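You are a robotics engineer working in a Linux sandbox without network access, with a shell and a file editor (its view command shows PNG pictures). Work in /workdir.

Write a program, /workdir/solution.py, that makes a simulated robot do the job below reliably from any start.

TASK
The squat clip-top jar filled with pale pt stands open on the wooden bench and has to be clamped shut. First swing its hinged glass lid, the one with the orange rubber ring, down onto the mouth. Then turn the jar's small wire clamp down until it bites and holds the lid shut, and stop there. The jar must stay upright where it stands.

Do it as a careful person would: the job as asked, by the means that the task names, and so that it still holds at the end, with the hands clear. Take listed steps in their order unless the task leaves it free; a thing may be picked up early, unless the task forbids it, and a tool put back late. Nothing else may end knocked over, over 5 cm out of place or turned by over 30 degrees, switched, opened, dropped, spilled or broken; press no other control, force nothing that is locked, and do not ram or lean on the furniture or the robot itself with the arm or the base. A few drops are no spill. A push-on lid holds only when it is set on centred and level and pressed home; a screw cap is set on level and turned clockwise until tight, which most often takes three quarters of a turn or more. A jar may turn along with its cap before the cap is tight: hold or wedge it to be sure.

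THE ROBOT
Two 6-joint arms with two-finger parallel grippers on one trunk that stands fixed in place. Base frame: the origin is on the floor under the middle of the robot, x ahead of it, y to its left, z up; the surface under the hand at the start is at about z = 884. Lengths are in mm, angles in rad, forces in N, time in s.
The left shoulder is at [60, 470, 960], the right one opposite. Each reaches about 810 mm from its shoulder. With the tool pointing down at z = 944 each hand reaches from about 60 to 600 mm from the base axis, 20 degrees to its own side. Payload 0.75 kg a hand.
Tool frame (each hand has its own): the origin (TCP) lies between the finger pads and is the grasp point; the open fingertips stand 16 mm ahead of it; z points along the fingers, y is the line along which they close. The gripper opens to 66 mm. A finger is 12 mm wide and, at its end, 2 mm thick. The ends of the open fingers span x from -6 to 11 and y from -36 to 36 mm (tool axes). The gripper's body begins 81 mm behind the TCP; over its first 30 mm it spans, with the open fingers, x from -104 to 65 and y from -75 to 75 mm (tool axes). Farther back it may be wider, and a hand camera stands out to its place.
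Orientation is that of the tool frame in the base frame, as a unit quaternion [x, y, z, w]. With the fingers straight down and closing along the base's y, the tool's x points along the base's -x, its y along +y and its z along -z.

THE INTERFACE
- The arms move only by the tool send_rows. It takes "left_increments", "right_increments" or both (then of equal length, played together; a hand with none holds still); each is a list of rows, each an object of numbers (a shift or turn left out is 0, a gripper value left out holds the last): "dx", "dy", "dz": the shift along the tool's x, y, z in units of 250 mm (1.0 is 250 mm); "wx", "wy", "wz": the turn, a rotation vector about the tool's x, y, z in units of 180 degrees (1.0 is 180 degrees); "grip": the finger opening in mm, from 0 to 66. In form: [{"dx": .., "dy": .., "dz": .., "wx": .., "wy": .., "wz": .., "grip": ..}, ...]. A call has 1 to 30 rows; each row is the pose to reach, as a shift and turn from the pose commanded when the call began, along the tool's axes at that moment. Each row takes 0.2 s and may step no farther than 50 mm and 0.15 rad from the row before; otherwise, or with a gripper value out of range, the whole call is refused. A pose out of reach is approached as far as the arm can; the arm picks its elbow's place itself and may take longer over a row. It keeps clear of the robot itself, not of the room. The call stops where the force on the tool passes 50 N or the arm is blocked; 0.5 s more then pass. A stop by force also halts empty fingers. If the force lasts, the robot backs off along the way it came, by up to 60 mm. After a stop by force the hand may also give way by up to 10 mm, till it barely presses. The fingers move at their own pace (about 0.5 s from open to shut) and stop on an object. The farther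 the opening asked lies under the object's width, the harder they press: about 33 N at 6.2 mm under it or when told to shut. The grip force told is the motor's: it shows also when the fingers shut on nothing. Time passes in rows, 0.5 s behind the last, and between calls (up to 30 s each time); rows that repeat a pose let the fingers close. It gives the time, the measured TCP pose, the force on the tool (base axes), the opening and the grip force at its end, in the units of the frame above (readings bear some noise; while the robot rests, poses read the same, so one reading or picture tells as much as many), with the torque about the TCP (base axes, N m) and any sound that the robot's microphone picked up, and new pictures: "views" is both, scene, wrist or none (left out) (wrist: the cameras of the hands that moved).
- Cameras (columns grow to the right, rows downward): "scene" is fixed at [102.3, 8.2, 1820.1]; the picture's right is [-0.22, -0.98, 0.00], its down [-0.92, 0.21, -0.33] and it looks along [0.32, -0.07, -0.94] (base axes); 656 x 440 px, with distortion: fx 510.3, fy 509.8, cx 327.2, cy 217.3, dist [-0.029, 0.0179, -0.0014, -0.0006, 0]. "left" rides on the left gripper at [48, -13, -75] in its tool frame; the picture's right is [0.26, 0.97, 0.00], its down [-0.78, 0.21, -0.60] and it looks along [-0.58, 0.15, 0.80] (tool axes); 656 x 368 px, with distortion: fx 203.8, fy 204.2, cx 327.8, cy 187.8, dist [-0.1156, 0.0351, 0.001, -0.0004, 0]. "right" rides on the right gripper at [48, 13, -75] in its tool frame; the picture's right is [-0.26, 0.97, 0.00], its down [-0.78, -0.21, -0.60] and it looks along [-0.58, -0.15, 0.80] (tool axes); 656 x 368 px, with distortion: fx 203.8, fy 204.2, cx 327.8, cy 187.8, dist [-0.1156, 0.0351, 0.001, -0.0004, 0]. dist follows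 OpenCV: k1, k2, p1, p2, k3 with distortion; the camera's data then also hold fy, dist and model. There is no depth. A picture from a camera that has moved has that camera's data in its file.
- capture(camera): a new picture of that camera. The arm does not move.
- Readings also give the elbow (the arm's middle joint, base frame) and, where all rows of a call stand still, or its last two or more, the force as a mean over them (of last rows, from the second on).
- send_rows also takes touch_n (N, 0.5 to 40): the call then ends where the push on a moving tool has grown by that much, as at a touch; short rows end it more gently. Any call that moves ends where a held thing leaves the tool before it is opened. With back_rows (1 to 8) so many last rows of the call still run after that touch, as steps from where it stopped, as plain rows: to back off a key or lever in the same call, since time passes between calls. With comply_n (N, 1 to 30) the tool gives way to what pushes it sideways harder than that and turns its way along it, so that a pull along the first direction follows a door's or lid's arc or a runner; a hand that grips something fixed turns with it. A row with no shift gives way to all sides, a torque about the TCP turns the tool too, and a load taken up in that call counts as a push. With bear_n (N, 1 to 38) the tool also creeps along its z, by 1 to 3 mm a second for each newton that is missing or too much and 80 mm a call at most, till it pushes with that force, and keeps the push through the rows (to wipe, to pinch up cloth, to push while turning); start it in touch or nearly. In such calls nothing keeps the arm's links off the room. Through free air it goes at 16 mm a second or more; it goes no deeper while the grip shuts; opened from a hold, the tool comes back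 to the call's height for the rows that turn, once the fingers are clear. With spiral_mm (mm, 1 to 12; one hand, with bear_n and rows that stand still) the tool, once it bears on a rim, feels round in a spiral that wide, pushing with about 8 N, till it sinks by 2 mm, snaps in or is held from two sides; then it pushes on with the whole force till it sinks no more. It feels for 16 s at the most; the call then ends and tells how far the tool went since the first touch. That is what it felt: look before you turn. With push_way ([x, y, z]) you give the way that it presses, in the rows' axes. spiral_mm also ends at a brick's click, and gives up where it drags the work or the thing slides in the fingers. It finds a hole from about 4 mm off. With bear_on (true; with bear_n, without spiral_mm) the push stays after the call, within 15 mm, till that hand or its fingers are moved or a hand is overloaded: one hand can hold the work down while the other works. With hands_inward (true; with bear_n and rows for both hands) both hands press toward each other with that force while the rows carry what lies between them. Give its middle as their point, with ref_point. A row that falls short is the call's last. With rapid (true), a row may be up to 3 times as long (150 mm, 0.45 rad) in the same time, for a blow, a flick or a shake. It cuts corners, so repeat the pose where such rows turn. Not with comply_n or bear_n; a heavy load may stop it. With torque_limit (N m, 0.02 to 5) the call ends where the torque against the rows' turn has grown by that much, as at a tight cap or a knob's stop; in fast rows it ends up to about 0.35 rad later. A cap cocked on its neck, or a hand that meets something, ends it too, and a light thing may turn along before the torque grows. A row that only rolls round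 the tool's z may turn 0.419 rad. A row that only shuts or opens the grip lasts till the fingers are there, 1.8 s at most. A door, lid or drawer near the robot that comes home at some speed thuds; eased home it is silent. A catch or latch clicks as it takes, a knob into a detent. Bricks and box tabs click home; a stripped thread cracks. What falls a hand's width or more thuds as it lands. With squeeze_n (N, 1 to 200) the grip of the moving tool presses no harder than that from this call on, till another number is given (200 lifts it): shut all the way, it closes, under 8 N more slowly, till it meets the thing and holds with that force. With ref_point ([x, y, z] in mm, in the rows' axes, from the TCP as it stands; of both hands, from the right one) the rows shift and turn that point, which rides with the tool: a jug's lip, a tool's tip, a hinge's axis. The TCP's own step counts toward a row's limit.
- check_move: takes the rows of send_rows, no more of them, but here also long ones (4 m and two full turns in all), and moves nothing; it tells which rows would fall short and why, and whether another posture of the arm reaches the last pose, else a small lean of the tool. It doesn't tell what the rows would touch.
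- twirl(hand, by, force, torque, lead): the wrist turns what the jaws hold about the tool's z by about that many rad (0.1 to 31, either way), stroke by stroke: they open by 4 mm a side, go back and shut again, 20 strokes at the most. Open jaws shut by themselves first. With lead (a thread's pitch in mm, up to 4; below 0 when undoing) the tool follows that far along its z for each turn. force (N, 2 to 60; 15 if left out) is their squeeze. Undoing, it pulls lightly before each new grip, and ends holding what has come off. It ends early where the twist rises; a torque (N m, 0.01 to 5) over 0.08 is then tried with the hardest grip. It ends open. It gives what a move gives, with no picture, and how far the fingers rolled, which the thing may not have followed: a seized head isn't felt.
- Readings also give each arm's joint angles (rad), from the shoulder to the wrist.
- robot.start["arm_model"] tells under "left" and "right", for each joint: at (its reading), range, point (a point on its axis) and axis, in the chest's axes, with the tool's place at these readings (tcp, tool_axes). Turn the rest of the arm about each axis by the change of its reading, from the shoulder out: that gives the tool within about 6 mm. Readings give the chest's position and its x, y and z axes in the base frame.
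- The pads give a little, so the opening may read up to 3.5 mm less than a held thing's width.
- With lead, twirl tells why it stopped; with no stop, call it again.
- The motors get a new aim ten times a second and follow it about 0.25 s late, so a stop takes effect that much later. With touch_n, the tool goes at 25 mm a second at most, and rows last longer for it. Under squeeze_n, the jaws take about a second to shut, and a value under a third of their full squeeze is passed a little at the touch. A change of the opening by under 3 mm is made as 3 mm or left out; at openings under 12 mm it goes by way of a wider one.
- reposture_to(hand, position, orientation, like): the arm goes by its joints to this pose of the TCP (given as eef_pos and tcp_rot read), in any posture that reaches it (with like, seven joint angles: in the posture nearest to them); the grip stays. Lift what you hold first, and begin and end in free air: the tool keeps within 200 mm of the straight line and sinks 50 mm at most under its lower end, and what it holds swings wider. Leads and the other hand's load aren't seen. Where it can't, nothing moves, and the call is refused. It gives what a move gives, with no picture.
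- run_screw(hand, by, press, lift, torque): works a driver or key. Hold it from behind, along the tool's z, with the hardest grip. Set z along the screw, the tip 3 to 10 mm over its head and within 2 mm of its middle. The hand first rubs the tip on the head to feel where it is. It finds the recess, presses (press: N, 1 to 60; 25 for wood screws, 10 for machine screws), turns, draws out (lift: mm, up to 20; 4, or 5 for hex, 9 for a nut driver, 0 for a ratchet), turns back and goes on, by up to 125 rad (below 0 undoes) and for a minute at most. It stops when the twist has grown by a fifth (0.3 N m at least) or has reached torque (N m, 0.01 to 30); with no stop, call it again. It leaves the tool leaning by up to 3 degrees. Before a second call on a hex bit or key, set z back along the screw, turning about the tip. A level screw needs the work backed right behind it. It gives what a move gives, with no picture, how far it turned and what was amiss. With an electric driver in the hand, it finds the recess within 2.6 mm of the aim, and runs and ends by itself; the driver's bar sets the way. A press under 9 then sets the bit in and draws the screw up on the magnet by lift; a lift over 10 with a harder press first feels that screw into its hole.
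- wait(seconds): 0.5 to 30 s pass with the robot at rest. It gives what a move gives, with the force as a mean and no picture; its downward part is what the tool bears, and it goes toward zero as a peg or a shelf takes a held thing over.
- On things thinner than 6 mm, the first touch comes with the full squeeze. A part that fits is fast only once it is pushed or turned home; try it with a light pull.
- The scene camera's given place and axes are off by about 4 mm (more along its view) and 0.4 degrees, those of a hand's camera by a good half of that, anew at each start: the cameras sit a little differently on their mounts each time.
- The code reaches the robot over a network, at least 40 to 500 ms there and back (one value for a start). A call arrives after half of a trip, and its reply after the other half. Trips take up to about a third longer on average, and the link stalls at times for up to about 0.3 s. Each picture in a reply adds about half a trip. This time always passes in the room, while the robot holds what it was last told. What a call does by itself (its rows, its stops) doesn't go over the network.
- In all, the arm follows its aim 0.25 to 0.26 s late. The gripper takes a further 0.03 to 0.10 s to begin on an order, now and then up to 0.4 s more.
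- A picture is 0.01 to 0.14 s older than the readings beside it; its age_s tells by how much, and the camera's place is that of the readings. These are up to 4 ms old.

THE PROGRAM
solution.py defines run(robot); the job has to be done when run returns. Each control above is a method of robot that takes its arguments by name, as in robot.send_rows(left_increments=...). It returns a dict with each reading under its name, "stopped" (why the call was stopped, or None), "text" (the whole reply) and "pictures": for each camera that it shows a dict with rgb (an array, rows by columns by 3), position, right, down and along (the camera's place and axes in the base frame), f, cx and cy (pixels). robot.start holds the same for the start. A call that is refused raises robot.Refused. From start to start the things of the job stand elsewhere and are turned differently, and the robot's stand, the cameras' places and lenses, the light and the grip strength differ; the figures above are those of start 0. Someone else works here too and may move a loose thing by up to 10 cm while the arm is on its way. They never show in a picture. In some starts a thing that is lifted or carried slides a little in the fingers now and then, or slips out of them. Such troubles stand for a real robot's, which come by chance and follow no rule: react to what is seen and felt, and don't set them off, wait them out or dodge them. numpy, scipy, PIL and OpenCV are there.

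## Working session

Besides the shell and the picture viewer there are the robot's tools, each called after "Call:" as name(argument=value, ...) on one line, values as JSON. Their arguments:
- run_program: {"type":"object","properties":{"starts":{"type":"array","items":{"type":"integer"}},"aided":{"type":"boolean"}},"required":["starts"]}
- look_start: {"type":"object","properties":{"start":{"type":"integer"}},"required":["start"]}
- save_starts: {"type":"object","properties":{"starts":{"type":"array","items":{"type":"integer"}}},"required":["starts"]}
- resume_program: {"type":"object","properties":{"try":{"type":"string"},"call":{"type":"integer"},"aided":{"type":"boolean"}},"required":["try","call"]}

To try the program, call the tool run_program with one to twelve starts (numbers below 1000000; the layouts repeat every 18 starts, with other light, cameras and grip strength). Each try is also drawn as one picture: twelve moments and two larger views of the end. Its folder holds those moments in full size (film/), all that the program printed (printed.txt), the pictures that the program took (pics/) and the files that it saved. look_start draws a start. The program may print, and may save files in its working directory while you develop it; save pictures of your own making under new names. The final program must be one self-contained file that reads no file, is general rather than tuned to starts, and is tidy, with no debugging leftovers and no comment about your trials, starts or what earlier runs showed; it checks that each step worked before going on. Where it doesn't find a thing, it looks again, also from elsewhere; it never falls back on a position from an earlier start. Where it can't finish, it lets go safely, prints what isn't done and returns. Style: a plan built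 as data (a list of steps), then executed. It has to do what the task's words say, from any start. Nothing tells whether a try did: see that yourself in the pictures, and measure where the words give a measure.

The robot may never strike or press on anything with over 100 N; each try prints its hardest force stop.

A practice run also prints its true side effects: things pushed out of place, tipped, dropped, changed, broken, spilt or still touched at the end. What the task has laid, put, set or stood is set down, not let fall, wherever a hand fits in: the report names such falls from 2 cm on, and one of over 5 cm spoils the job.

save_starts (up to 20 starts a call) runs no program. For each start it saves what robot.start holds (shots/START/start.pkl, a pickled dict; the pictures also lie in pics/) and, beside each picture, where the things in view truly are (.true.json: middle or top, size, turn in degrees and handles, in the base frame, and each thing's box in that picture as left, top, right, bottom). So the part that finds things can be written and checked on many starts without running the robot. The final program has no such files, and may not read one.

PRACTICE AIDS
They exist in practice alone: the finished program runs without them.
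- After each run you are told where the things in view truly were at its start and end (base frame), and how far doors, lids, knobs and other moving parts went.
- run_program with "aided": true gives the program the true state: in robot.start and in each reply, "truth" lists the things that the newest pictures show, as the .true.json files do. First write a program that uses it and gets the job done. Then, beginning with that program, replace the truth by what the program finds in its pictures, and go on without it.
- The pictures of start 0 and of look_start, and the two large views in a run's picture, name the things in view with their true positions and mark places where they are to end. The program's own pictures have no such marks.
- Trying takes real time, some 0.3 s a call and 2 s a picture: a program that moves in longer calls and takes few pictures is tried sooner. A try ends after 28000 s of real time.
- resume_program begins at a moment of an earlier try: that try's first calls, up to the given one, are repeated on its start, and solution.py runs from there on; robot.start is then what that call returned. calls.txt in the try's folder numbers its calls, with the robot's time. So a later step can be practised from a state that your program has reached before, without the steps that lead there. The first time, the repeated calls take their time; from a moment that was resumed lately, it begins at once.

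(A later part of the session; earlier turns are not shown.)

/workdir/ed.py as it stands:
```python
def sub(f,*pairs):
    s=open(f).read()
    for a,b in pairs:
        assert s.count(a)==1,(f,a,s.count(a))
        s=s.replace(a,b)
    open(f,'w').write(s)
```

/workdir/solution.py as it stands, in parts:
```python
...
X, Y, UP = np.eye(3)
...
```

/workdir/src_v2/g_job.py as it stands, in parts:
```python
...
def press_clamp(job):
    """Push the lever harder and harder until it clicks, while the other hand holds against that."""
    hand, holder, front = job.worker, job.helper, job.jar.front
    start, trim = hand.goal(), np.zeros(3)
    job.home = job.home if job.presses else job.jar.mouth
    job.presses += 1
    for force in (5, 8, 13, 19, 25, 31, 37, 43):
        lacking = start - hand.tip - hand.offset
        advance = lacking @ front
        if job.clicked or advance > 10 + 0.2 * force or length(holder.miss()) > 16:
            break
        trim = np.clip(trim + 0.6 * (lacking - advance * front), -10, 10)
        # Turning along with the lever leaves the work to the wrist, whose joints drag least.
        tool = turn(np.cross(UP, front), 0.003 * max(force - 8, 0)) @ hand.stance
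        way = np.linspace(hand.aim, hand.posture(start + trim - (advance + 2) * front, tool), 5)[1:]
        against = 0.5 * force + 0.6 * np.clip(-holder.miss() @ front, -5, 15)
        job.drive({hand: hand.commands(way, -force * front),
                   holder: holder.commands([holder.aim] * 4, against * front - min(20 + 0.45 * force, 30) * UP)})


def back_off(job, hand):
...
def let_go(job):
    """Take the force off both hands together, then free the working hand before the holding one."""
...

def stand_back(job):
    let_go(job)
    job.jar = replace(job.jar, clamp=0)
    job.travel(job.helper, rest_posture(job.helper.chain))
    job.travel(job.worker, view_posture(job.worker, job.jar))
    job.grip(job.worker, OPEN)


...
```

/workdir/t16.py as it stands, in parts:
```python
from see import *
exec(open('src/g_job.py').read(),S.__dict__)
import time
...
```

```bash
cd /workdir && cat src/d_kin.py src/e_hand.py src/f_plan.py; cat dbg.py; cat sm.py
```

```text
# ---------------------------------------------------------------------------- the arms

JOINTS = [0, 1, 3, 4, 5, 6]                                  # the readings that are real joints
BENT = np.array([0, 0, np.pi / 2, 0, np.pi / 2, 0])          # forearm level, fingers down
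TIP = 16.0                                                   # fingertips ahead of the TCP
OPEN = 66.0
CAMERA = np.array([48, 0, -75 - TIP])                        # a hand's camera, from the fingertips
GAZE = np.array([-0.2, 0, 0.98])                             # where the open fingers leave it a free view

# Balls (x, y, z, radius) in the tool frame that cover the shut fingers and the rest of the hand.
FINGER_BALLS = np.array([[0, 0, 11, 6], [0, 0, 2, 9], [0, 0, -9, 12], [0, 0, -23, 17],
                         [0, 0, -40, 23], [0, 0, -60, 33]])
BODY_BALLS = np.array([[0, -56, -95, 25], [0, -25, -97, 28], [0, 25, -97, 28], [0, 56, -95, 25],
                       [54, -13, -84, 15], [54, 13, -84, 15], [-92, 0, -125, 36], [-48, 0, -135, 26],
                       [0, 0, -135, 36], [0, 0, -170, 36], [0, 0, -205, 40]])
FOREARM_SHARES, FOREARM_RADIUS = np.linspace(0, 0.85, 6), 38.0
RADII = np.r_[FINGER_BALLS[:, 3], FINGER_BALLS[:, 3], BODY_BALLS[:, 3], [FOREARM_RADIUS] * len(FOREARM_SHARES)]
IS_FINGER = np.arange(len(RADII)) < 2 * len(FINGER_BALLS)


class Chain:
    """Kinematics of one arm, for single postures or arrays of them.  Positions are the fingertips'."""

    def __init__(self, start, side):
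        model = start["arm_model"][side]
        chest, origin = np.array(start["chest axes"]).T, np.array(start["chest position"])
        self.limits = np.array(model["range"])[JOINTS]
        self.at = np.array(model["at"])[JOINTS]
        self.bias = np.zeros(6)                              # true minus read angle of each joint
        self.points = np.array(model["point"])[JOINTS] @ chest.T + origin
        self.axes = np.array(model["axis"])[JOINTS] @ chest.T
        self.axes /= length(self.axes)[:, None]
        self.tool = Rotation.from_matrix(chest @ np.array(model["tool_axes"]).T).as_matrix()
        self.tip = chest @ model["tcp"] + origin + TIP * self.tool[:, 2]
        self.tip, self.tool, self.points, self.axes = self.links(BENT)
        self.at = BENT
        self.shoulder = self.points[1]

    def links(self, q):
        """Fingertip, tool axes, and a point and the axis of each joint."""
        rot, shift = turn(UP, 0 * q[..., 0]), 0 * q[..., :3]
        points, axes = [], []
        for i, (point, axis) in enumerate(zip(self.points, self.axes)):
            points.append(rot @ point + shift)
            axes.append(rot @ axis)
            rot = rot @ turn(axis, q[..., i] + self.bias[i] - self.at[i])
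            shift = points[-1] - rot @ point
        return rot @ self.tip + shift, rot @ self.tool, np.stack(points, -2), np.stack(axes, -2)

    def pose(self, q):
        return self.links(q)[:2]

    def jacobian(self, q):
        """How each joint shifts the fingertips and turns the tool."""
        tip, _, points, axes = self.links(q)
        return np.hstack([np.cross(axes, tip - points), axes]).T

    def posture(self, tip, tool):
        """Joint angles with the elbow up; NaN where the pose is out of reach."""
        a = self.axes
        upper, fore = self.points[2] - self.shoulder, self.points[4] - self.points[2]
        rest = tool @ self.tool.T
        reach = tip + rest @ (self.points[4] - self.tip) - self.shoulder
        cosine = (length(reach) ** 2 - upper @ upper - fore @ fore) / (2 * length(upper) * length(fore))
        q0 = angle_about(a[0], upper + fore, reach)
        q2 = np.arccos(np.where(np.abs(cosine) < 1, cosine, np.nan)) - angle_about(a[2], upper, fore)
        q1 = angle_about(a[1], upper + turn(a[2], q2) @ fore, apply(turn(a[0], -q0), reach))
        rest = back(turn(a[0], q0) @ turn(a[1], q1) @ turn(a[2], q2)) @ rest
        q3 = angle_about(a[3], a[5], rest @ a[5])
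        rest = turn(a[3], -q3) @ rest
        q4 = angle_about(a[4], a[5], rest @ a[5])
        q5 = angle_about(a[5], a[4], turn(a[4], -q4) @ rest @ a[4])
        return np.stack([q0, q1, q2, q3, q4, q5], -1) + BENT - self.bias

    def slack(self, q):
        """Angle left to the nearest joint limit, to a stretched elbow or to a straight wrist."""
        low = np.maximum(self.limits[:, 0], [-np.pi, -np.pi, 0.4, -np.pi, 0.2, -np.pi])
        return np.nan_to_num(np.minimum(q - low, self.limits[:, 1] - q).min(-1), nan=-1.0)

    def balls(self, q, opening=0.0):
        """Middles of the balls (see RADII) that cover the hand and the forearm."""
        tip, tool, points, _ = self.links(q)
        spread = Y * opening / 2
        hand = np.vstack([FINGER_BALLS[:, :3] - spread, FINGER_BALLS[:, :3] + spread, BODY_BALLS[:, :3]])
        elbow, wrist = points[..., 2:3, :], points[..., 4:5, :]
        return np.concatenate([tip[..., None, :] + (hand - TIP * UP) @ back(tool),
                               elbow + (wrist - elbow) * FOREARM_SHARES[:, None]], -2)

    def leaning(self, point, tilt, swing=0.0, roll=0.0):
        """Tool axes: fingers down, tilted away from the shoulder, swung aside and rolled."""
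        heading = angle_about(UP, X, point - self.shoulder) + swing
        return turn(UP, heading) @ turn(Y, np.pi - np.asarray(tilt)) @ turn(UP, roll)


# How far a command has to lie from each joint to move it down or up, before anything is learnt.
JOINT_LAG = np.array([[-3, -17, -13, -4, -6, -4], [3, 15, 3, 4, 2, 4]]) / 1000
JOINT_STIFFNESS = np.array([300, 250, 415, 100, 250, 100]) * 1000
BIAS_DOUBT = np.radians([2, 4, 3.5, 5, 3.5, 3])


class Hand:
    """One arm: turns postures and forces into commands that make up for its soft, dragging joints."""

    def __init__(self, start, side):
        self.side, self.chain = side, Chain(start, side)
        self.read(start)
        self.relax()
        self.forget()
        self.stance = None                                   # tool axes for the work at hand
        self.way_out = None                                  # shift that frees the fingers from the jar

    def read(self, reply):
        self.q = np.array(reply[f"{self.side}_joint angles"])[JOINTS]
        self.opening = reply[f"{self.side}_finger_gap"]
        self.tip, self.tool = self.chain.pose(self.q)

    def relax(self):
        """Take it that the arm is commanded to where it is, as at the start and after a stop."""
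        self.aim = self.sent = self.q
        self.lag, self.heading, self.push = JOINT_LAG.copy(), np.zeros(6), np.zeros(3)

    def forget(self):
        """Know only that the joints' biases hardly shift the fingertips while these point down over the bench."""
        self.chain.bias = np.zeros(6)
        self.offset = np.zeros(3)                            # what the biases leave of the fingertips' error
        self.tip, self.tool = self.chain.pose(self.q)
        spot = self.chain.shoulder + 460 * X
        shift = self.chain.jacobian(self.chain.posture(spot, self.chain.leaning(spot, 0)))[:3] / 5
        self.bias_spread = np.linalg.inv(np.diag(BIAS_DOUBT ** -2) + shift.T @ shift)

    def spread(self):
        """Covariance of the tool's true place and turn."""
        jacobian = self.chain.jacobian(self.q)
        return jacobian @ self.bias_spread @ jacobian.T + spread(3, 0.02)

    def calibrate(self, error, shift):
        """Put a seen error of the tool's pose down to the joints' biases; the rest and `shift` are the offset."""
        jacobian, true_tip = self.chain.jacobian(self.q), self.tip + error[:3] + shift
        gain = self.bias_spread @ jacobian.T @ np.linalg.inv(self.spread())
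        self.chain.bias += gain @ error
        self.bias_spread -= 0.6 * gain @ jacobian @ self.bias_spread
        self.tip, self.tool = self.chain.pose(self.q)
        self.offset = true_tip - self.tip

    def balls(self):
        return self.chain.balls(self.q, self.opening)

    def goal(self):
        """Where the fingertips are truly meant to be."""
        return self.chain.pose(self.aim)[0] + self.offset

    def miss(self):
        return self.tip - self.chain.pose(self.aim)[0]

    def posture(self, tip, tool):
        """The posture, or postures, that truly bring the fingertips there."""
        q = self.chain.posture(tip - self.offset, tool)
        if np.min(self.chain.slack(q)) < -0.05:
            raise Trouble(f"the {self.side} hand cannot reach its place")
        return q

    def divide(self, postures, step, twist):
        """The same way in pieces of at most that length and that turn, without its first posture."""
        pieces = []
        for a, b in zip(postures, postures[1:]):
            tips, tools = self.chain.pose(np.linspace(a, b, 9))
            turns = Rotation.from_matrix(back(tools[:-1]) @ tools[1:]).magnitude()
            count = 8 * max(length(np.diff(tips, axis=0)).max() / step, turns.max() / twist)
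            pieces += list(np.linspace(a, b, int(count) + 2)[1:])
        return pieces

    def commands(self, way, push=(0, 0, 0)):
        """Commands that lead along the way while the fingertips' force changes to `push`."""
        commands = []
        for q, force in zip(way, np.linspace(self.push, push, len(way) + 1)[1:]):
            self.heading = np.clip(self.heading + (q - self.aim) / 0.0015, -1, 1)
            lag = self.lag[0] + (self.lag[1] - self.lag[0]) * (1 + self.heading) / 2
            commands.append(q + lag + force @ self.chain.jacobian(q)[:3] / JOINT_STIFFNESS)
            self.aim, self.push = q, force
        return self.divide([self.sent, *commands, commands[-1]], 44.0, 0.14)

    def rows(self, commands):
        tips, tools = self.chain.pose(np.array([self.sent, *commands]) - self.chain.bias)
        centres = tips - TIP * tools[..., 2]
        shifts = (centres[1:] - centres[0]) @ tools[0] / 250
        turns = Rotation.from_matrix(tools[0].T @ tools[1:]).as_rotvec() / np.pi
        self.sent = commands[-1]
        return [dict(zip(("dx", "dy", "dz", "wx", "wy", "wz"), row)) for row in np.hstack([shifts, turns]).tolist()]

    def learn(self):
        """After a move through free air: correct the lag of each joint for the way it went."""
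        went = np.array([self.heading < -0.9, self.heading > 0.9])
        self.lag += 0.6 * went * np.clip(self.aim - self.q, -0.025, 0.025)


# ---------------------------------------------------------------------------- choosing the moves

# Points on the outside of the shut fingers, from the fingertips, in tool axes.
FINGER_HULL = np.array([[i * (6 + 0.24 * depth), j * (2 + 0.3 * depth), -depth]
                        for depth in (0, 4, 8, 13, 19, 26, 34, 44, 56, 70)
                        for i in (-1, 0, 1) for j in (-1, 0, 1) if i or j])
LID_ANGLES = np.radians(np.linspace(125, 9, 12))
CLAMP_ANGLES = np.radians(np.linspace(80, 10, 8))
# Tilts, swings and rolls of a hand (see Chain.leaning) from which one is picked for each job.
STANCES = np.radians(list(itertools.product(range(10, 81, 7), range(-75, 76, 15), range(-150, 151, 30))))


def touch(jar, part, spot, tool):
    """The fingertip place at which the fingers just touch the outside of the lid or the lever."""
    normal, overlap = (UP, 9) if part == "lid" else (X, 4)
    axes = jar.frame(part)[1].T @ tool
    tip = spot + overlap * axes[..., 2] * (1 - normal)
    hull = tip[..., None, :] + FINGER_HULL @ back(axes)
    over = length(hull[..., :2]) < JAR_RADIUS if part == "lid" else np.abs(hull[..., 1]) < LEVER_HALF[1] + 2
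    lift = np.where(over, (spot - hull) @ normal, 0).max(-1)
    return jar.place(part, tip + lift[..., None] * normal)


def lid_way(jar, tool):
    """From behind the open lid over the hinge down to the mouth."""
    tips = [touch(replace(jar, lid=angle), "lid", [15, 0, LID_TOP], tool) for angle in LID_ANGLES]
    return np.array([tips[0] - 32 * jar.front - 8 * UP, *tips])


def clamp_way(jar, tool):
    """From above the lever down to where it begins to bite, ending near its free end."""
    tips = [touch(replace(jar, clamp=angle), "clamp", PIVOT + [4, 0, -arm], tool)
            for angle, arm in zip(CLAMP_ANGLES, np.linspace(27, 32.5, len(CLAMP_ANGLES)))]
    return np.array([tips[0] + 5 * jar.front + 25 * UP, *tips])


def hold_way(jar, tool):
    """From above the shut lid down onto it, a little towards the hinge."""
    tip = touch(replace(jar, lid=0), "lid", [-8, 0, LID_TOP], tool)
    return np.array([tip + 35 * UP, tip])


def view_point(jar, tool, distance=200):
    """The fingertip place from which the hand's camera sees the jar between the open fingers."""
    focus = jar.place("body", [-25, 0, 20] if jar.is_open else [22, 0, -8])
    return focus - apply(tool, CAMERA + (distance + 35 * jar.is_open) * GAZE)


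def clearance(balls, jar, touched=(), other=None):
    """The least room between an arm and the jar, whatever stands on the bench, and the other arm."""
    room = jar.gap(balls) - RADII - 16
    parts = [part for part in ("body", "lid", "clamp") if part not in touched]
    room[..., IS_FINGER] = jar.gap(balls[..., IS_FINGER, :], parts) - RADII[IS_FINGER]
    aside = length((balls - jar.place("body", [30, 0, 0]))[..., :2])
    floor = jar.bench + np.interp(aside, [60, 90, 150], [15, 55, 70])   # room for trays and bowls
    least = np.minimum(room, balls[..., 2] - RADII - floor).min(-1)
    return least if other is None else np.minimum(least, distance_between(balls, other) - 20)


def distance_between(balls, other):
    """The least distance between two arms; fingers may come nearer to each other than bodies."""
    apart = length(balls[..., :, None, :] - other[..., None, :, :]) - RADII[:, None] - RADII
    return (apart + 10 * IS_FINGER[:, None] + 10 * IS_FINGER).min((-1, -2))


def rate_stances(chain, jar, way, touched):
    """Tool axes, cost and the arm's balls along the way, for each stance that can follow the way."""
    tools = chain.leaning(jar.mouth, *STANCES.T)
    q = chain.posture(np.concatenate([way(jar, tools), view_point(jar, tools)[None]]), tools)
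    slack = chain.slack(q).min(0)
    able = (slack > 0.04) & (np.ptp(np.nan_to_num(q), axis=0).max(-1) < 1.5)
    tools, q, slack, (_, swing, roll) = tools[able], q[:, able], slack[able], STANCES[able].T
    balls = chain.balls(q)
    room = clearance(balls, jar, touched).min(0)
    beyond = (balls[..., 0] + RADII).max((0, -1), initial=0) - jar.mouth[0]
    cost = (12 * np.maximum(0.3 - slack, 0) + 0.1 * np.maximum(15 - room, 0) + 0.5 * np.maximum(3 - room, 0)
            + 0.02 * np.maximum(beyond - 90, 0) + 0.6 * swing ** 2 + 0.15 * np.abs(roll))
    return tools, cost, balls


def choose_lid_stance(hands, jar):
    """The hand and the tool axes that meet the back of the open lid most squarely."""
    options = []
    for hand in hands:
        tools, cost, _ = rate_stances(hand.chain, jar, lid_way, ["lid"])
        facing = -tools[..., 2] @ replace(jar, lid=LID_OPEN).frame("lid")[1][:, 2]
        options += zip(cost + 5 * np.maximum(0.3 - facing, 0), itertools.repeat(hand), tools)
    if not options:
        raise Trouble("the lid is out of reach")
    return min(options, key=lambda option: option[0])[1:]


def choose_clamp_stances(hands, jar):
    """(hand, tool axes) for the clamp and for the lid, such that the two arms keep apart."""
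    options = []
    for pusher, holder in (hands, hands[::-1]):
        tools, cost, balls = rate_stances(pusher.chain, jar, clamp_way, ["clamp"])
        cost += 8 * np.maximum(0.45 + tools[..., 2] @ jar.front, 0)
        holds, hold_cost, hold_balls = rate_stances(holder.chain, jar, hold_way, ["lid"])
        _, flat, end = np.abs(holds[:, 2]).T                 # the fingers' ends and flats grip, their edges slip
        hold_cost += 2 * (1 - end) + 40 * np.maximum(0.83 - np.maximum(flat, end), 0)
        best = np.argsort(hold_cost)[:150]
        for i in np.argsort(cost)[:40 if len(best) else 0]:
            apart = distance_between(balls[[0, -2, -1], i][:, None], hold_balls[1, best]).min(0)
            apart = np.minimum(apart, distance_between(balls[-1, i], hold_balls[:, best]).min(0))
            total = cost[i] + hold_cost[best] + 0.04 * np.maximum(70 - apart, 0) + 0.3 * np.maximum(40 - apart, 0)
            options.append((total.min(), (pusher, tools[i]), (holder, holds[best[total.argmin()]])))
    if not options:
        raise Trouble("the jar is out of reach of the two hands")
    return min(options, key=lambda option: option[0])[1:]


def sight_gap(eye, jar, balls):
    """How far the balls of an arm keep from the line of sight to the jar."""
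    line = (eye - jar.mouth)[..., None, :]
    share = np.clip(np.sum((balls - jar.mouth) * line, -1) / np.sum(line * line, -1), 0, 1)
    return (length(balls - jar.mouth - share[..., None] * line) - RADII).min(-1)


def watch_posture(chain, jar, others, eye):
    """A posture from which to watch the jar, high above it and clear of the other arm and camera."""
    tools = chain.leaning(jar.mouth, *STANCES.T)
    tips = view_point(jar, tools, 270)
    q, cameras = chain.posture(tips, tools), tips + apply(tools, CAMERA)
    able = chain.slack(q) > 0.1
    if not able.any():
        return rest_posture(chain)
    q, cameras, (_, swing, roll) = q[able], cameras[able], STANCES[able].T
    balls, sight = chain.balls(q, OPEN), (cameras - jar.mouth) / length(cameras - jar.mouth)[:, None]
    wishes = [(130, (balls[..., 2] - RADII).min(-1) - jar.mouth[2], 0.3),
              (80, np.min([distance_between(balls, other) for other in others], 0), 0.3),
              (0, jar.mouth[0] + 40 - (balls[..., 0] + RADII).max(-1), 0.05),
              (70, sight_gap(cameras, jar, others[0]), 0.03),
              (90, sight_gap(eye, jar, balls), 0.01),
              (0.4, sight @ -jar.frame("lid")[1][:, 2] if jar.is_open else 1, 6),
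              (0.3, chain.slack(q), 10)]
    cost = sum(weight * np.maximum(wanted - value, 0) for wanted, value, weight in wishes)
    return q[np.argmin(cost + 0.6 * swing ** 2 + 0.3 * np.abs(roll))]


def rest_posture(chain):
    """Drawn back high over the bench's edge, out of the way of the other arm and the cameras."""
    tip = chain.shoulder + [220, -np.sign(chain.shoulder[1]) * 130, 190]
    return chain.posture(tip, chain.leaning(tip, 0.3))


def route(hand, goal, jar, other):
    """The shortest of some ways to the goal that keeps clear of the jar and of the other arm."""
    chain = hand.chain

    def detours(q):
        tip, tool = chain.pose(q)
        away = (tip - jar.mouth) * [1, 1, 0]
        away /= max(length(away), 30)
        shifts = [-70 * tool[:, 2], 40 * away - 70 * tool[:, 2], 30 * away + 70 * UP - 30 * tool[:, 2],
                  110 * UP - 60 * tool[:, 2]]
        return [[]] + [[via] for via in chain.posture(tip + shifts, tool) if chain.slack(via) > 0]

    ends = clearance(chain.balls(np.array([hand.aim, goal]), hand.opening), jar, other=other.balls())
    options = []
    for legs in itertools.product(detours(hand.aim), ([], [rest_posture(chain)]), detours(goal)):
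        way = [hand.aim, *itertools.chain(*legs), goal]
        balls = chain.balls(np.vstack([np.linspace(a, b, 14) for a, b in zip(way, way[1:])]), hand.opening)
        travel = np.r_[0, np.cumsum(length(np.diff(balls, axis=0)).max(-1))]
        wanted = np.minimum(np.minimum(ends[0] + 0.1 * travel, ends[1] + 0.1 * (travel[-1] - travel)), 25)
        lacking = np.max(wanted - clearance(balls, jar, other=other.balls()))
        options.append((travel[-1] + 100 * max(lacking - 2, 0), lacking, way[1:]))
    return min(options, key=lambda option: option[0])[1:]




import pickle as _pk
LOG=[];TXT=[]
def say(*a): TXT.append(' '.join(map(str,a)))
def tdict(r): return {t['name']:t for t in r.get('truth',[]) if 'jar' in t['name']}
def tstate(r):
    d=tdict(r); j=d.get('pork pate clip jar',{})
    return 'lid %s clamp %s jar %s yaw %s tilt %s %s'%(d.get('clip jar lid',{}).get('now'),d.get('clip jar clamp',{}).get('now'),j.get('centre'),j.get('yaw'),j.get('tilt'),[l for l in r['text'].split('\n') if not l.startswith(('left_','right_','chest','t:','left joints','right joints'))])
class Spy:
    def __init__(s,robot): s.r=robot; s.start=robot.start; s.Refused=robot.Refused; s.last=robot.start; s.state=robot.start; s.tag=''; s.job=None; s.n=0
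    def send_rows(s,**kw):
        r=s.r.send_rows(**kw); s.last=s.state=r; s.n+=1; job=s.job; W=turn(UP,job.jar.yaw) if job.jar else np.eye(3); t=''
        for h in job.hands:
            if h.side+'_increments' in kw:
                h.read(r); f=lambda v:str((v@W).round().astype(int).tolist()).replace(' ','')
                t+=' %s%d tip%s miss%s f%s'%(h.side[0],len(kw[h.side+'_increments']),f(h.tip+h.offset-(job.jar.mouth if job.jar else 0)),f(h.miss()),f(np.array(r[h.side+'_ft_force'])))+(' push'+f(h.push) if h.push.any() else '')
        STATES.append((s.tag,{k:v for k,v in r.items() if k.startswith(('left','right'))},tdict(r),job.jar and vars(job.jar),[h.offset for h in job.hands],job.worker and job.worker.side))
        say('  ',s.n,t,'|',tstate(r).replace('.0','')); return r
    def capture(s,**kw):
        r=s.r.capture(**kw); s.last=r; c=kw['camera']; s.n+=1
        LOG.append(dict(tag=s.tag,camera=c,pic=r['pictures'][c],truth=tdict(r),state={k:v for k,v in s.state.items() if k.startswith(('left','right'))})); return r
STATES=[]
_run,_find,_Job=run,find,Job
def find(picture,guesses,doubt,tries):
    s=_find(picture,guesses,doubt,tries); j=s.jar
    LOG[-1].update(guess=vars(guesses[0]),doubt=doubt,found=vars(j),error=s.error,score=s.score)
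    say('   see',LOG[-1]['camera'],'%.2f'%s.score,' '.join('%.2f'%v for v in s.support().values()),j.mouth.round(),'yaw %.0f lid %.0f clamp %.0f size %.3f'%((np.degrees(j.yaw)+270)%360-180,np.degrees(j.lid),np.degrees(j.clamp),j.size),s.error[:3].round(),np.degrees(s.error[3:]).round(1)); return s
_cal=Hand.calibrate
def _c(h,*a):
    _cal(h,*a); say('   cal',h.side,np.degrees(h.chain.bias).round(1),h.offset.round(),'total',(h.tip+h.offset-h.chain.pose(h.q-h.chain.bias)[0]).round())
Hand.calibrate=_c
class Job(_Job):
    def __init__(s,robot): super().__init__(robot); robot.job=s
def _tagged(f):
    def g(job): job.robot.tag=f.__name__; say(f.__name__); f(job)
    return g
PLAN=[replace(s,do=_tagged(s.do)) for s in PLAN]
_route=route
def route(hand,*a):
    r=_route(hand,*a); say('   route',hand.side,round(r[0],1),len(r[1])); return r
def run(robot):
    try: _run(Spy(robot))
    finally:
        _pk.dump(dict(start={k:v for k,v in robot.start.items() if k!='pictures'},log=LOG,states=STATES),open('log.pkl','wb')); open('log.txt','w').write('\n'.join(TXT)+'\n')
import sys,glob,pickle,re,numpy as np
for f in sorted(glob.glob(f'runs/{sys.argv[1]}*/log.txt'),key=lambda f:int(f.split('start')[1].split('/')[0])):
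    step='';out=[];j0=None;last=None;sc={};click='';tot={};lack=0;lastpress=''
    for l in open(f):
        if l[0].isalpha():
            if step in('swing_lid','lower_clamp') and last is not None: out.append('%s d%.0f/%.0f°'%(step[:3],np.hypot(*(last-j0)[:2]),(last-j0)[2])+(' c'+cl if step[0]=='l' else ''))
            step=l.strip()
            if step=='find_jar' and out: out.append('|RETRY|')
        m=re.search(r'clamp (\S+) jar \[(\S+), (\S+), \S+ yaw (\S+) tilt (\S+)',l)
        if m: last=np.array([float(x) for x in m.groups()[1:4]]); cl=m[1]; j0=last if j0 is None else j0
        m=re.search(r'see (\w+) (\S+)',l)
        if m: sc.setdefault(m[1][0],[]).append(m[2].replace('0.',''))
        m=re.search(r'cal (\w).*total \[(.*)\]',l)
        if m: tot[m[1]]=max(tot.get(m[1],0),round(np.linalg.norm([float(x) for x in m[2].split()])))
        m=re.search(r'route \w+ (\S+)',l)
        if m: lack=max(lack,float(m[1]))
        if 'click' in l: out.append('click@%s %s'%(step[:3],[p for p in re.findall(r'push\[(-\d+),0,0\]',l)]))
    print(f.split('start')[1].split('/')[0],*out,'end d%.0f/%.0f°'%(np.hypot(*(last-j0)[:2]),(last-j0)[2]) if j0 is not None else '','off',*tot.values(),'lack %.0f'%lack,'| s min',min(sc['s']),*[k+':'+','.join(v) for k,v in sc.items() if k!='s'])
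```

```bash
cd /workdir && diff -r src src_v2 && echo same; for s in 29 30 32; do echo == $s; sed -n '/^hold_lid/,/^stand_back\|^find_jar/p' runs/028_start$s/log.txt | cut -c1-260 | head -34; done
```

```text
same
== 29
hold_lid
   43  r10 tip[-6,-5,21] miss[-1,-1,0] f[-2,-7,-4] | lid -0 clamp 79.9 jar [427, -4, 931] yaw -124 tilt 0 []
   44  r7 tip[-5,-6,21] miss[0,-3,0] f[2,10,11] push[0,0,-12] | lid -0 clamp 79.9 jar [427, -3, 931] yaw -124 tilt 0 []
   45  r4 tip[-4,-7,22] miss[0,-1,0] f[3,19,16] push[0,0,-20] | lid -0 clamp 79.9 jar [427, -2, 931] yaw -124 tilt 0 []
lower_clamp
   see scene 0.25 0.17 0.28 0.16 0.51 [431.  -5. 969.] yaw -123 lid -2 clamp 88 size 1.000 [-0. -0. -1.] [-0.  0. -0.]
   see left 0.62 0.61 0.61 0.46 0.77 [430.  -6. 970.] yaw -124 lid -0 clamp 79 size 0.999 [-0.  0. -1.] [-0.2  0.2  0.1]
   cal left [-0.5  0.1  0.3  0.7 -0.6  4. ] [-0. -0. -2.] total [ 2.  1. -3.]
   48  l4 tip[73,-25,75] miss[-1,1,-1] f[9,-3,-2] | lid -0 clamp 79.9 jar [427, -2, 931] yaw -124 tilt 0 []
   route left -3.2 1
   49  l5 tip[81,1,12] miss[-1,0,-1] f[-3,1,7] | lid -0 clamp 79.9 jar [427, -2, 931] yaw -124 tilt 0 []
   50  l12 tip[77,1,-17] miss[-1,0,1] f[-3,1,7] | lid -0 clamp 70.9 jar [427, -2, 931] yaw -124 tilt 0 []
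   51  l7 tip[75,0,-37] miss[1,-1,-2] f[0,1,6] | lid -0 clamp 36.4 jar [427, -2, 931] yaw -124 tilt 0 []
   52  l6 tip[67,1,-44] miss[0,0,1] f[16,-5,-1] | lid -0 clamp 17.1 jar [427, -2, 931] yaw -124 tilt 0 []
   53  l4 tip[63,2,-48] miss[0,1,0] f[17,-6,-1] | lid -0 clamp 6.7 jar [427, -2, 931] yaw -124 tilt 0 []
press_clamp
   54  l5 tip[60,1,-47] miss[-1,1,0] f[22,-7,-2] push[-5,0,0] r5 tip[-6,-8,21] miss[-1,-2,0] f[-8,-21,34] push[2,0,-22] | lid -0 clamp 6.1 jar [429, -1, 931] yaw -123 tilt 0 []
   55  l5 tip[60,2,-47] miss[1,2,1] f[26,-6,-1] push[-8,0,0] r5 tip[-5,-8,21] miss[-1,-2,0] f[-3,9,22] push[5,0,-24] | lid -0 clamp 5.5 jar [429, -1, 931] yaw -123 tilt 0 []
   56  l5 tip[57,2,-47] miss[0,3,1] f[-10,9,1] push[-13,0,0] r5 tip[-8,-8,21] miss[-3,-1,-1] f[-4,8,24] push[7,0,-26] | lid -0 clamp 4.9 jar [431, -3, 931] yaw -123 tilt 0 []
   57  l5 tip[55,1,-47] miss[0,3,2] f[-5,8,0] push[-19,0,0] r5 tip[-9,-9,22] miss[-4,-2,1] f[-11,-9,32] push[11,0,-29] | lid -0 clamp 4.4 jar [432, -3, 931] yaw -122 tilt 0 []
   58  l5 tip[56,-1,-49] miss[3,1,0] f[9,-5,-4] push[-25,0,0] r5 tip[-9,-9,22] miss[-4,-3,1] f[3,9,-4] push[15,0,-30] | lid -0 clamp 0 jar [433, -2, 931] yaw -122 tilt 0 ['heard: click', 'stops so far: 1, the hardest at 50 N', 'stopped in row 4 (right hand): t
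   59  l8 tip[82,-1,-37] miss[-1,3,0] f[-18,7,-2] | lid -0 clamp 0 jar [433, -2, 931] yaw -122 tilt 0 ['stops so far: 1, the hardest at 50 N']
   60  r9 tip[-10,-10,58] miss[-1,-1,1] f[8,33,-12] | lid -0 clamp 0 jar [433, -2, 931] yaw -122 tilt 0 ['stops so far: 1, the hardest at 50 N']
   route right -15.6 1
   61  r21 tip[-60,369,181] miss[0,6,3] f[-2,-9,7] | lid -0 clamp 0 jar [433, -2, 931] yaw -122 tilt 0 ['stops so far: 1, the hardest at 50 N']
   route left 0.0 1
   62  l20 tip[321,-203,182] miss[4,1,2] f[-10,1,8] | lid -0 clamp 0 jar None yaw None tilt None ['stops so far: 1, the hardest at 50 N']
find_jar
== 30
hold_lid
   45  l10 tip[-2,-6,21] miss[1,-1,1] f[3,-13,7] | lid -0 clamp 79.9 jar [409, -160, 928] yaw 95 tilt 0 []
   46  l7 tip[-2,-6,21] miss[1,0,1] f[1,-5,16] push[0,0,-12] | lid -0 clamp 79.9 jar [409, -159, 928] yaw 95 tilt 0 []
   47  l4 tip[-1,-7,20] miss[0,-1,-1] f[1,-12,25] push[0,0,-20] | lid -0 clamp 79.9 jar [410, -160, 928] yaw 95 tilt 0 []
lower_clamp
   see scene 0.51 0.64 0.18 0.34 0.57 [ 416. -160.  970.] yaw 95 lid -1 clamp 79 size 0.999 [-0. -0. -0.] [ 0.1 -0.  -0. ]
   see right 0.64 0.71 0.18 0.63 0.85 [ 411. -166.  969.] yaw 95 lid -0 clamp 81 size 0.999 [ 1. -0.  0.] [-0.3  0.  -0.1]
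   cal right [ 1.1  0.  -0.  -3.1 -0.9  0.4] [ 2. -0.  1.] total [ 3.  0. -7.]
   50  r4 tip[45,-57,82] miss[0,-1,-1] f[-19,-2,-7] | lid -0 clamp 79.9 jar [410, -160, 928] yaw 95 tilt 0 []
   route right -0.3 1
   51  r6 tip[85,1,14] miss[2,-2,0] f[-23,-7,-4] | lid -0 clamp 79.9 jar [410, -160, 928] yaw 95 tilt 0 []
   52  r12 tip[79,3,-19] miss[0,1,-3] f[9,2,6] | lid -0 clamp 56 jar [410, -160, 928] yaw 95 tilt 0 []
   53  r9 tip[74,5,-35] miss[-1,2,-1] f[26,7,1] | lid -0 clamp 32.5 jar [410, -160, 928] yaw 95 tilt 0 []
   54  r7 tip[67,2,-46] miss[0,-1,-2] f[24,6,0] | lid -0 clamp 15 jar [410, -160, 928] yaw 95 tilt 0 []
   55  r3 tip[64,2,-46] miss[2,0,2] f[27,7,0] | lid -0 clamp 6.6 jar [410, -160, 928] yaw 95 tilt 0 []
press_clamp
   56  l5 tip[0,-7,19] miss[1,-1,-1] f[-1,-14,27] push[2,0,-22] r5 tip[64,2,-46] miss[2,0,3] f[13,3,-3] push[-5,0,0] | lid -0 clamp 6.4 jar [410, -160, 928] yaw 95 tilt 0 []
   57  l5 tip[-1,-7,19] miss[1,-1,-1] f[1,-16,28] push[3,0,-24] r5 tip[64,2,-46] miss[2,0,4] f[29,6,4] push[-8,0,0] | lid -0 clamp 6.2 jar [410, -160, 928] yaw 95 tilt 0 []
   58  l5 tip[-1,-7,20] miss[0,-1,-1] f[-5,-2,27] push[6,0,-26] r5 tip[63,2,-46] miss[0,-1,5] f[-7,-5,1] push[-13,0,0] | lid -0 clamp 5.8 jar [409, -161, 928] yaw 95 tilt 0 []
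   59  l5 tip[-1,-7,20] miss[0,-1,-1] f[-8,4,29] push[9,0,-29] r5 tip[63,2,-46] miss[2,-1,5] f[5,-2,3] push[-19,0,0] | lid -0 clamp 5.5 jar [409, -161, 928] yaw 95 tilt 0 []
   60  l5 tip[-1,-8,20] miss[0,-2,0] f[-10,7,29] push[12,0,-30] r5 tip[62,2,-47] miss[1,-2,5] f[-1,-6,4] push[-25,0,0] | lid -0 clamp 5 jar [409, -161, 928] yaw 95 tilt 0 []
   61  l5 tip[-2,-8,20] miss[0,-2,-1] f[-13,8,30] push[15,0,-30] r5 tip[61,2,-46] miss[1,-2,6] f[3,-6,5] push[-31,0,0] | lid -0 clamp 4.8 jar [409, -161, 928] yaw 95 tilt 0 []
   62  l5 tip[-3,-8,20] miss[-1,-2,-1] f[-15,11,27] push[19,0,-30] r5 tip[59,2,-47] miss[0,-2,7] f[7,-7,5] push[-37,0,0] | lid -0 clamp 4.3 jar [407, -161, 928] yaw 95 tilt 0 []
   63  l5 tip[-3,-8,20] miss[-1,-2,-1] f[-17,6,27] push[22,0,-30] r5 tip[53,4,-47] miss[-4,0,7] f[10,-5,8] push[-43,0,0] | lid -0 clamp 2.7 jar [402, -161, 928] yaw 97 tilt 0 []
   64  l7 tip[-2,-7,21] miss[0,-1,0] f[-3,7,15] push[0,0,-15] r7 tip[55,5,-53] miss[-2,1,1] f[-8,-2,0] | lid -0 clamp -0 jar [402, -161, 928] yaw 97 tilt 0 ['heard: click']
   65  r7 tip[79,-5,-44] miss[-1,0,-2] f[7,2,-5] | lid -0 clamp -0 jar [402, -161, 928] yaw 97 tilt 0 []
   66  l6 tip[-2,-7,22] miss[0,-1,1] f[1,-6,6] | lid -0 clamp -0 jar [402, -161, 928] yaw 97 tilt 0 []
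   67  l9 tip[0,-6,49] miss[2,0,-6] f[5,-17,1] | lid -0 clamp -0 jar [402, -161, 928] yaw 97 tilt 0 []
   route left -9.5 1
   68  l30 tip[-94,515,188] miss[-5,2,8] f[7,-4,6] | lid -0 clamp -0 jar [402, -161, 928] yaw 97 tilt 0 []
   69  l1 tip[-96,515,188] miss[-6,2,7] f[6,-1,3] | lid -0 clamp -0 jar [402, -161, 928] yaw 97 tilt 0 []
   route right 0.0 2
   70  r21 tip[-147,-166,186] miss[-3,-3,5] f[8,2,11] | lid -0 clamp -0 jar [402, -161, 928] yaw 97 tilt 0 []
find_jar
== 32
hold_lid
   43  l10 tip[-6,7,23] miss[1,3,2] f[-6,11,16] | lid -0 clamp 79.9 jar [445, 83, 926] yaw -66 tilt 0 []
   44  l7 tip[-6,8,23] miss[1,3,1] f[-3,5,22] push[0,0,-12] | lid -0 clamp 79.9 jar [445, 83, 926] yaw -66 tilt 0 []
   45  l4 tip[-5,8,23] miss[0,0,0] f[-4,1,27] push[0,0,-20] | lid -0 clamp 79.9 jar [445, 83, 926] yaw -66 tilt 0 []
lower_clamp
   see scene 0.66 0.82 0.46 0.55 0.52 [451.  91. 969.] yaw -65 lid -1 clamp 80 size 1.000 [-0.  0.  1.] [ 0.3 -0.  -0. ]
   see right 0.64 0.70 0.37 0.39 0.91 [450.  87. 971.] yaw -65 lid -1 clamp 78 size 1.000 [ 0.  1. -1.] [ 0.1 -0.2  0.1]
   cal right [ 0.9 -0.2  1.  -2.5 -2.9 -1.3] [ 1.  5. -2.] total [ 3. 12. -1.]
   48  r4 tip[79,12,69] miss[-1,0,-6] f[10,6,-6] | lid -0 clamp 79.9 jar [445, 83, 926] yaw -66 tilt 0 []
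   route right 1.4 1
   49  r4 tip[79,3,16] miss[-2,4,4] f[-4,-3,7] | lid -0 clamp 79.9 jar [445, 83, 926] yaw -66 tilt 0 []
   50  r13 tip[76,3,-17] miss[-1,4,1] f[-3,-3,7] | lid -0 clamp 79.9 jar [445, 83, 926] yaw -66 tilt 0 []
   51  r7 tip[75,1,-34] miss[0,2,0] f[-3,-2,6] | lid -0 clamp 38.8 jar [445, 83, 926] yaw -66 tilt 0 []
   52  r5 tip[70,0,-48] miss[1,0,-4] f[16,12,-1] | lid -0 clamp 6.9 jar [445, 83, 926] yaw -66 tilt 0 []
   53  r3 tip[68,-5,-48] miss[3,-5,0] f[23,13,-2] | lid -0 clamp 6.1 jar [445, 83, 926] yaw -66 tilt 0 []
press_clamp
   54  l5 tip[-5,7,23] miss[0,1,1] f[-7,7,32] push[2,0,-22] r5 tip[68,-2,-51] miss[2,-4,-4] f[-6,-9,-2] push[-5,0,0] | lid -0 clamp 6.1 jar [445, 83, 926] yaw -66 tilt 0 []
   55  l5 tip[-5,6,23] miss[0,1,0] f[-4,2,30] push[4,0,-24] r5 tip[68,-1,-49] miss[2,-4,-4] f[-13,-15,0] push[-8,0,0] | lid -0 clamp 6 jar [445, 83, 926] yaw -66 tilt 0 []
   56  l5 tip[-5,7,23] miss[0,1,1] f[-3,-3,29] push[7,0,-26] r5 tip[67,2,-46] miss[1,-1,-2] f[-13,-15,3] push[-13,0,0] | lid -0 clamp 5.8 jar [445, 83, 926] yaw -66 tilt 0 []
   57  l5 tip[-5,7,23] miss[0,1,0] f[-10,5,35] push[10,0,-29] r5 tip[67,1,-45] miss[2,-1,0] f[0,-9,0] push[-19,0,0] | lid -0 clamp 5.5 jar [445, 83, 926] yaw -66 tilt 0 []
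   58  l5 tip[-6,7,23] miss[-1,1,0] f[-5,-6,28] push[12,0,-30] r5 tip[66,-1,-44] miss[1,-2,2] f[-5,-15,3] push[-25,0,0] | lid -0 clamp 5 jar [446, 83, 926] yaw -66 tilt 0 []
   59  l5 tip[-8,6,22] miss[-3,1,-1] f[-16,9,36] push[16,0,-30] r5 tip[64,0,-46] miss[0,-1,3] f[-2,-15,3] push[-31,0,0] | lid -0 clamp 4.6 jar [447, 84, 926] yaw -65 tilt 0 []
   60  l5 tip[-8,6,22] miss[-3,1,-1] f[-22,13,40] push[20,0,-30] r5 tip[62,0,-46] miss[1,-1,3] f[7,-10,4] push[-37,0,0] | lid -0 clamp 0 jar [448, 84, 926] yaw -65 tilt 0 ['heard: click']
withdraw
   61  l7 tip[-7,6,23] miss[-2,0,0] f[-3,-1,19] push[0,0,-15] r7 tip[63,2,-52] miss[2,1,-3] f[6,6,-3] | lid -0 clamp -0 jar [448, 84, 926] yaw -65 tilt 0 []
   62  r8 tip[90,3,-40] miss[1,0,-3] f[-16,-12,-1] | lid -0 clamp -0 jar [448, 84, 926] yaw -65 tilt 0 []
   63  l6 tip[-7,5,23] miss[-2,0,1] f[7,-15,-1] | lid -0 clamp -0 jar [447, 85, 926] yaw -65 tilt 0 []
   64  l9 tip[-8,6,56] miss[-3,0,-1] f[0,-2,-9] | lid -0 clamp -0 jar [447, 85, 926] yaw -65 tilt 0 []
   route left -12.3 1
   65  l17 tip[48,-308,183] miss[3,-4,2] f[-4,11,9] | lid -0 clamp -0 jar [447, 85, 926] yaw -65 tilt 0 []
   route right 0.0 1
   66  r28 tip[337,314,185] miss[4,-2,7] f[-9,-2,7] | lid -0 clamp -0 jar [447, 85, 926] yaw -65 tilt 0 []
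```

```bash
cd /workdir && export OMP_NUM_THREADS=1 OPENBLAS_NUM_THREADS=1 && python3 - <<'E'
from ed import sub
sub('src/g_job.py',
("for force in (5, 8, 13, 19, 25, 31, 37, 43):","for force in (5, 8, 13, 19, 25, 31, 37, 43, 49, 55):"),
("""against * front - min(20 + 0.45 * force, 30) * UP)})
""","""against * front - min(20 + 0.45 * force, 30) * UP)})
    let_go(job)
"""),
("""def stand_back(job):
    let_go(job)
""","""def stand_back(job):
"""))
E
cat src/[a-g]_*.py dbg.py > solution.py && timeout 500 python3 mock.py 0 8 | tail -8
```

```text
Done: the lid is shut and the clamp has clicked home.
0 43 119 4.9 ['l-54.8', 'r-107.5', 'l-130.8', 'r-39.8', 'r-1.8', 'r-23.7', 'r-40.9', 'l-42.2', 'r-11.5', 'l-1.1', 'r-11.5', 'l0.0']
Done: the lid is shut and the clamp has clicked home.
8 44 125 2.8 ['l-4.7', 'r-88.8', 'r-95.6', 'l-36.2', 'l-1.5', 'l-24.8', 'l-34.4', 'r-11.6', 'r-4.8', 'l-0.0', 'r-11.9', 'l0.0']
```

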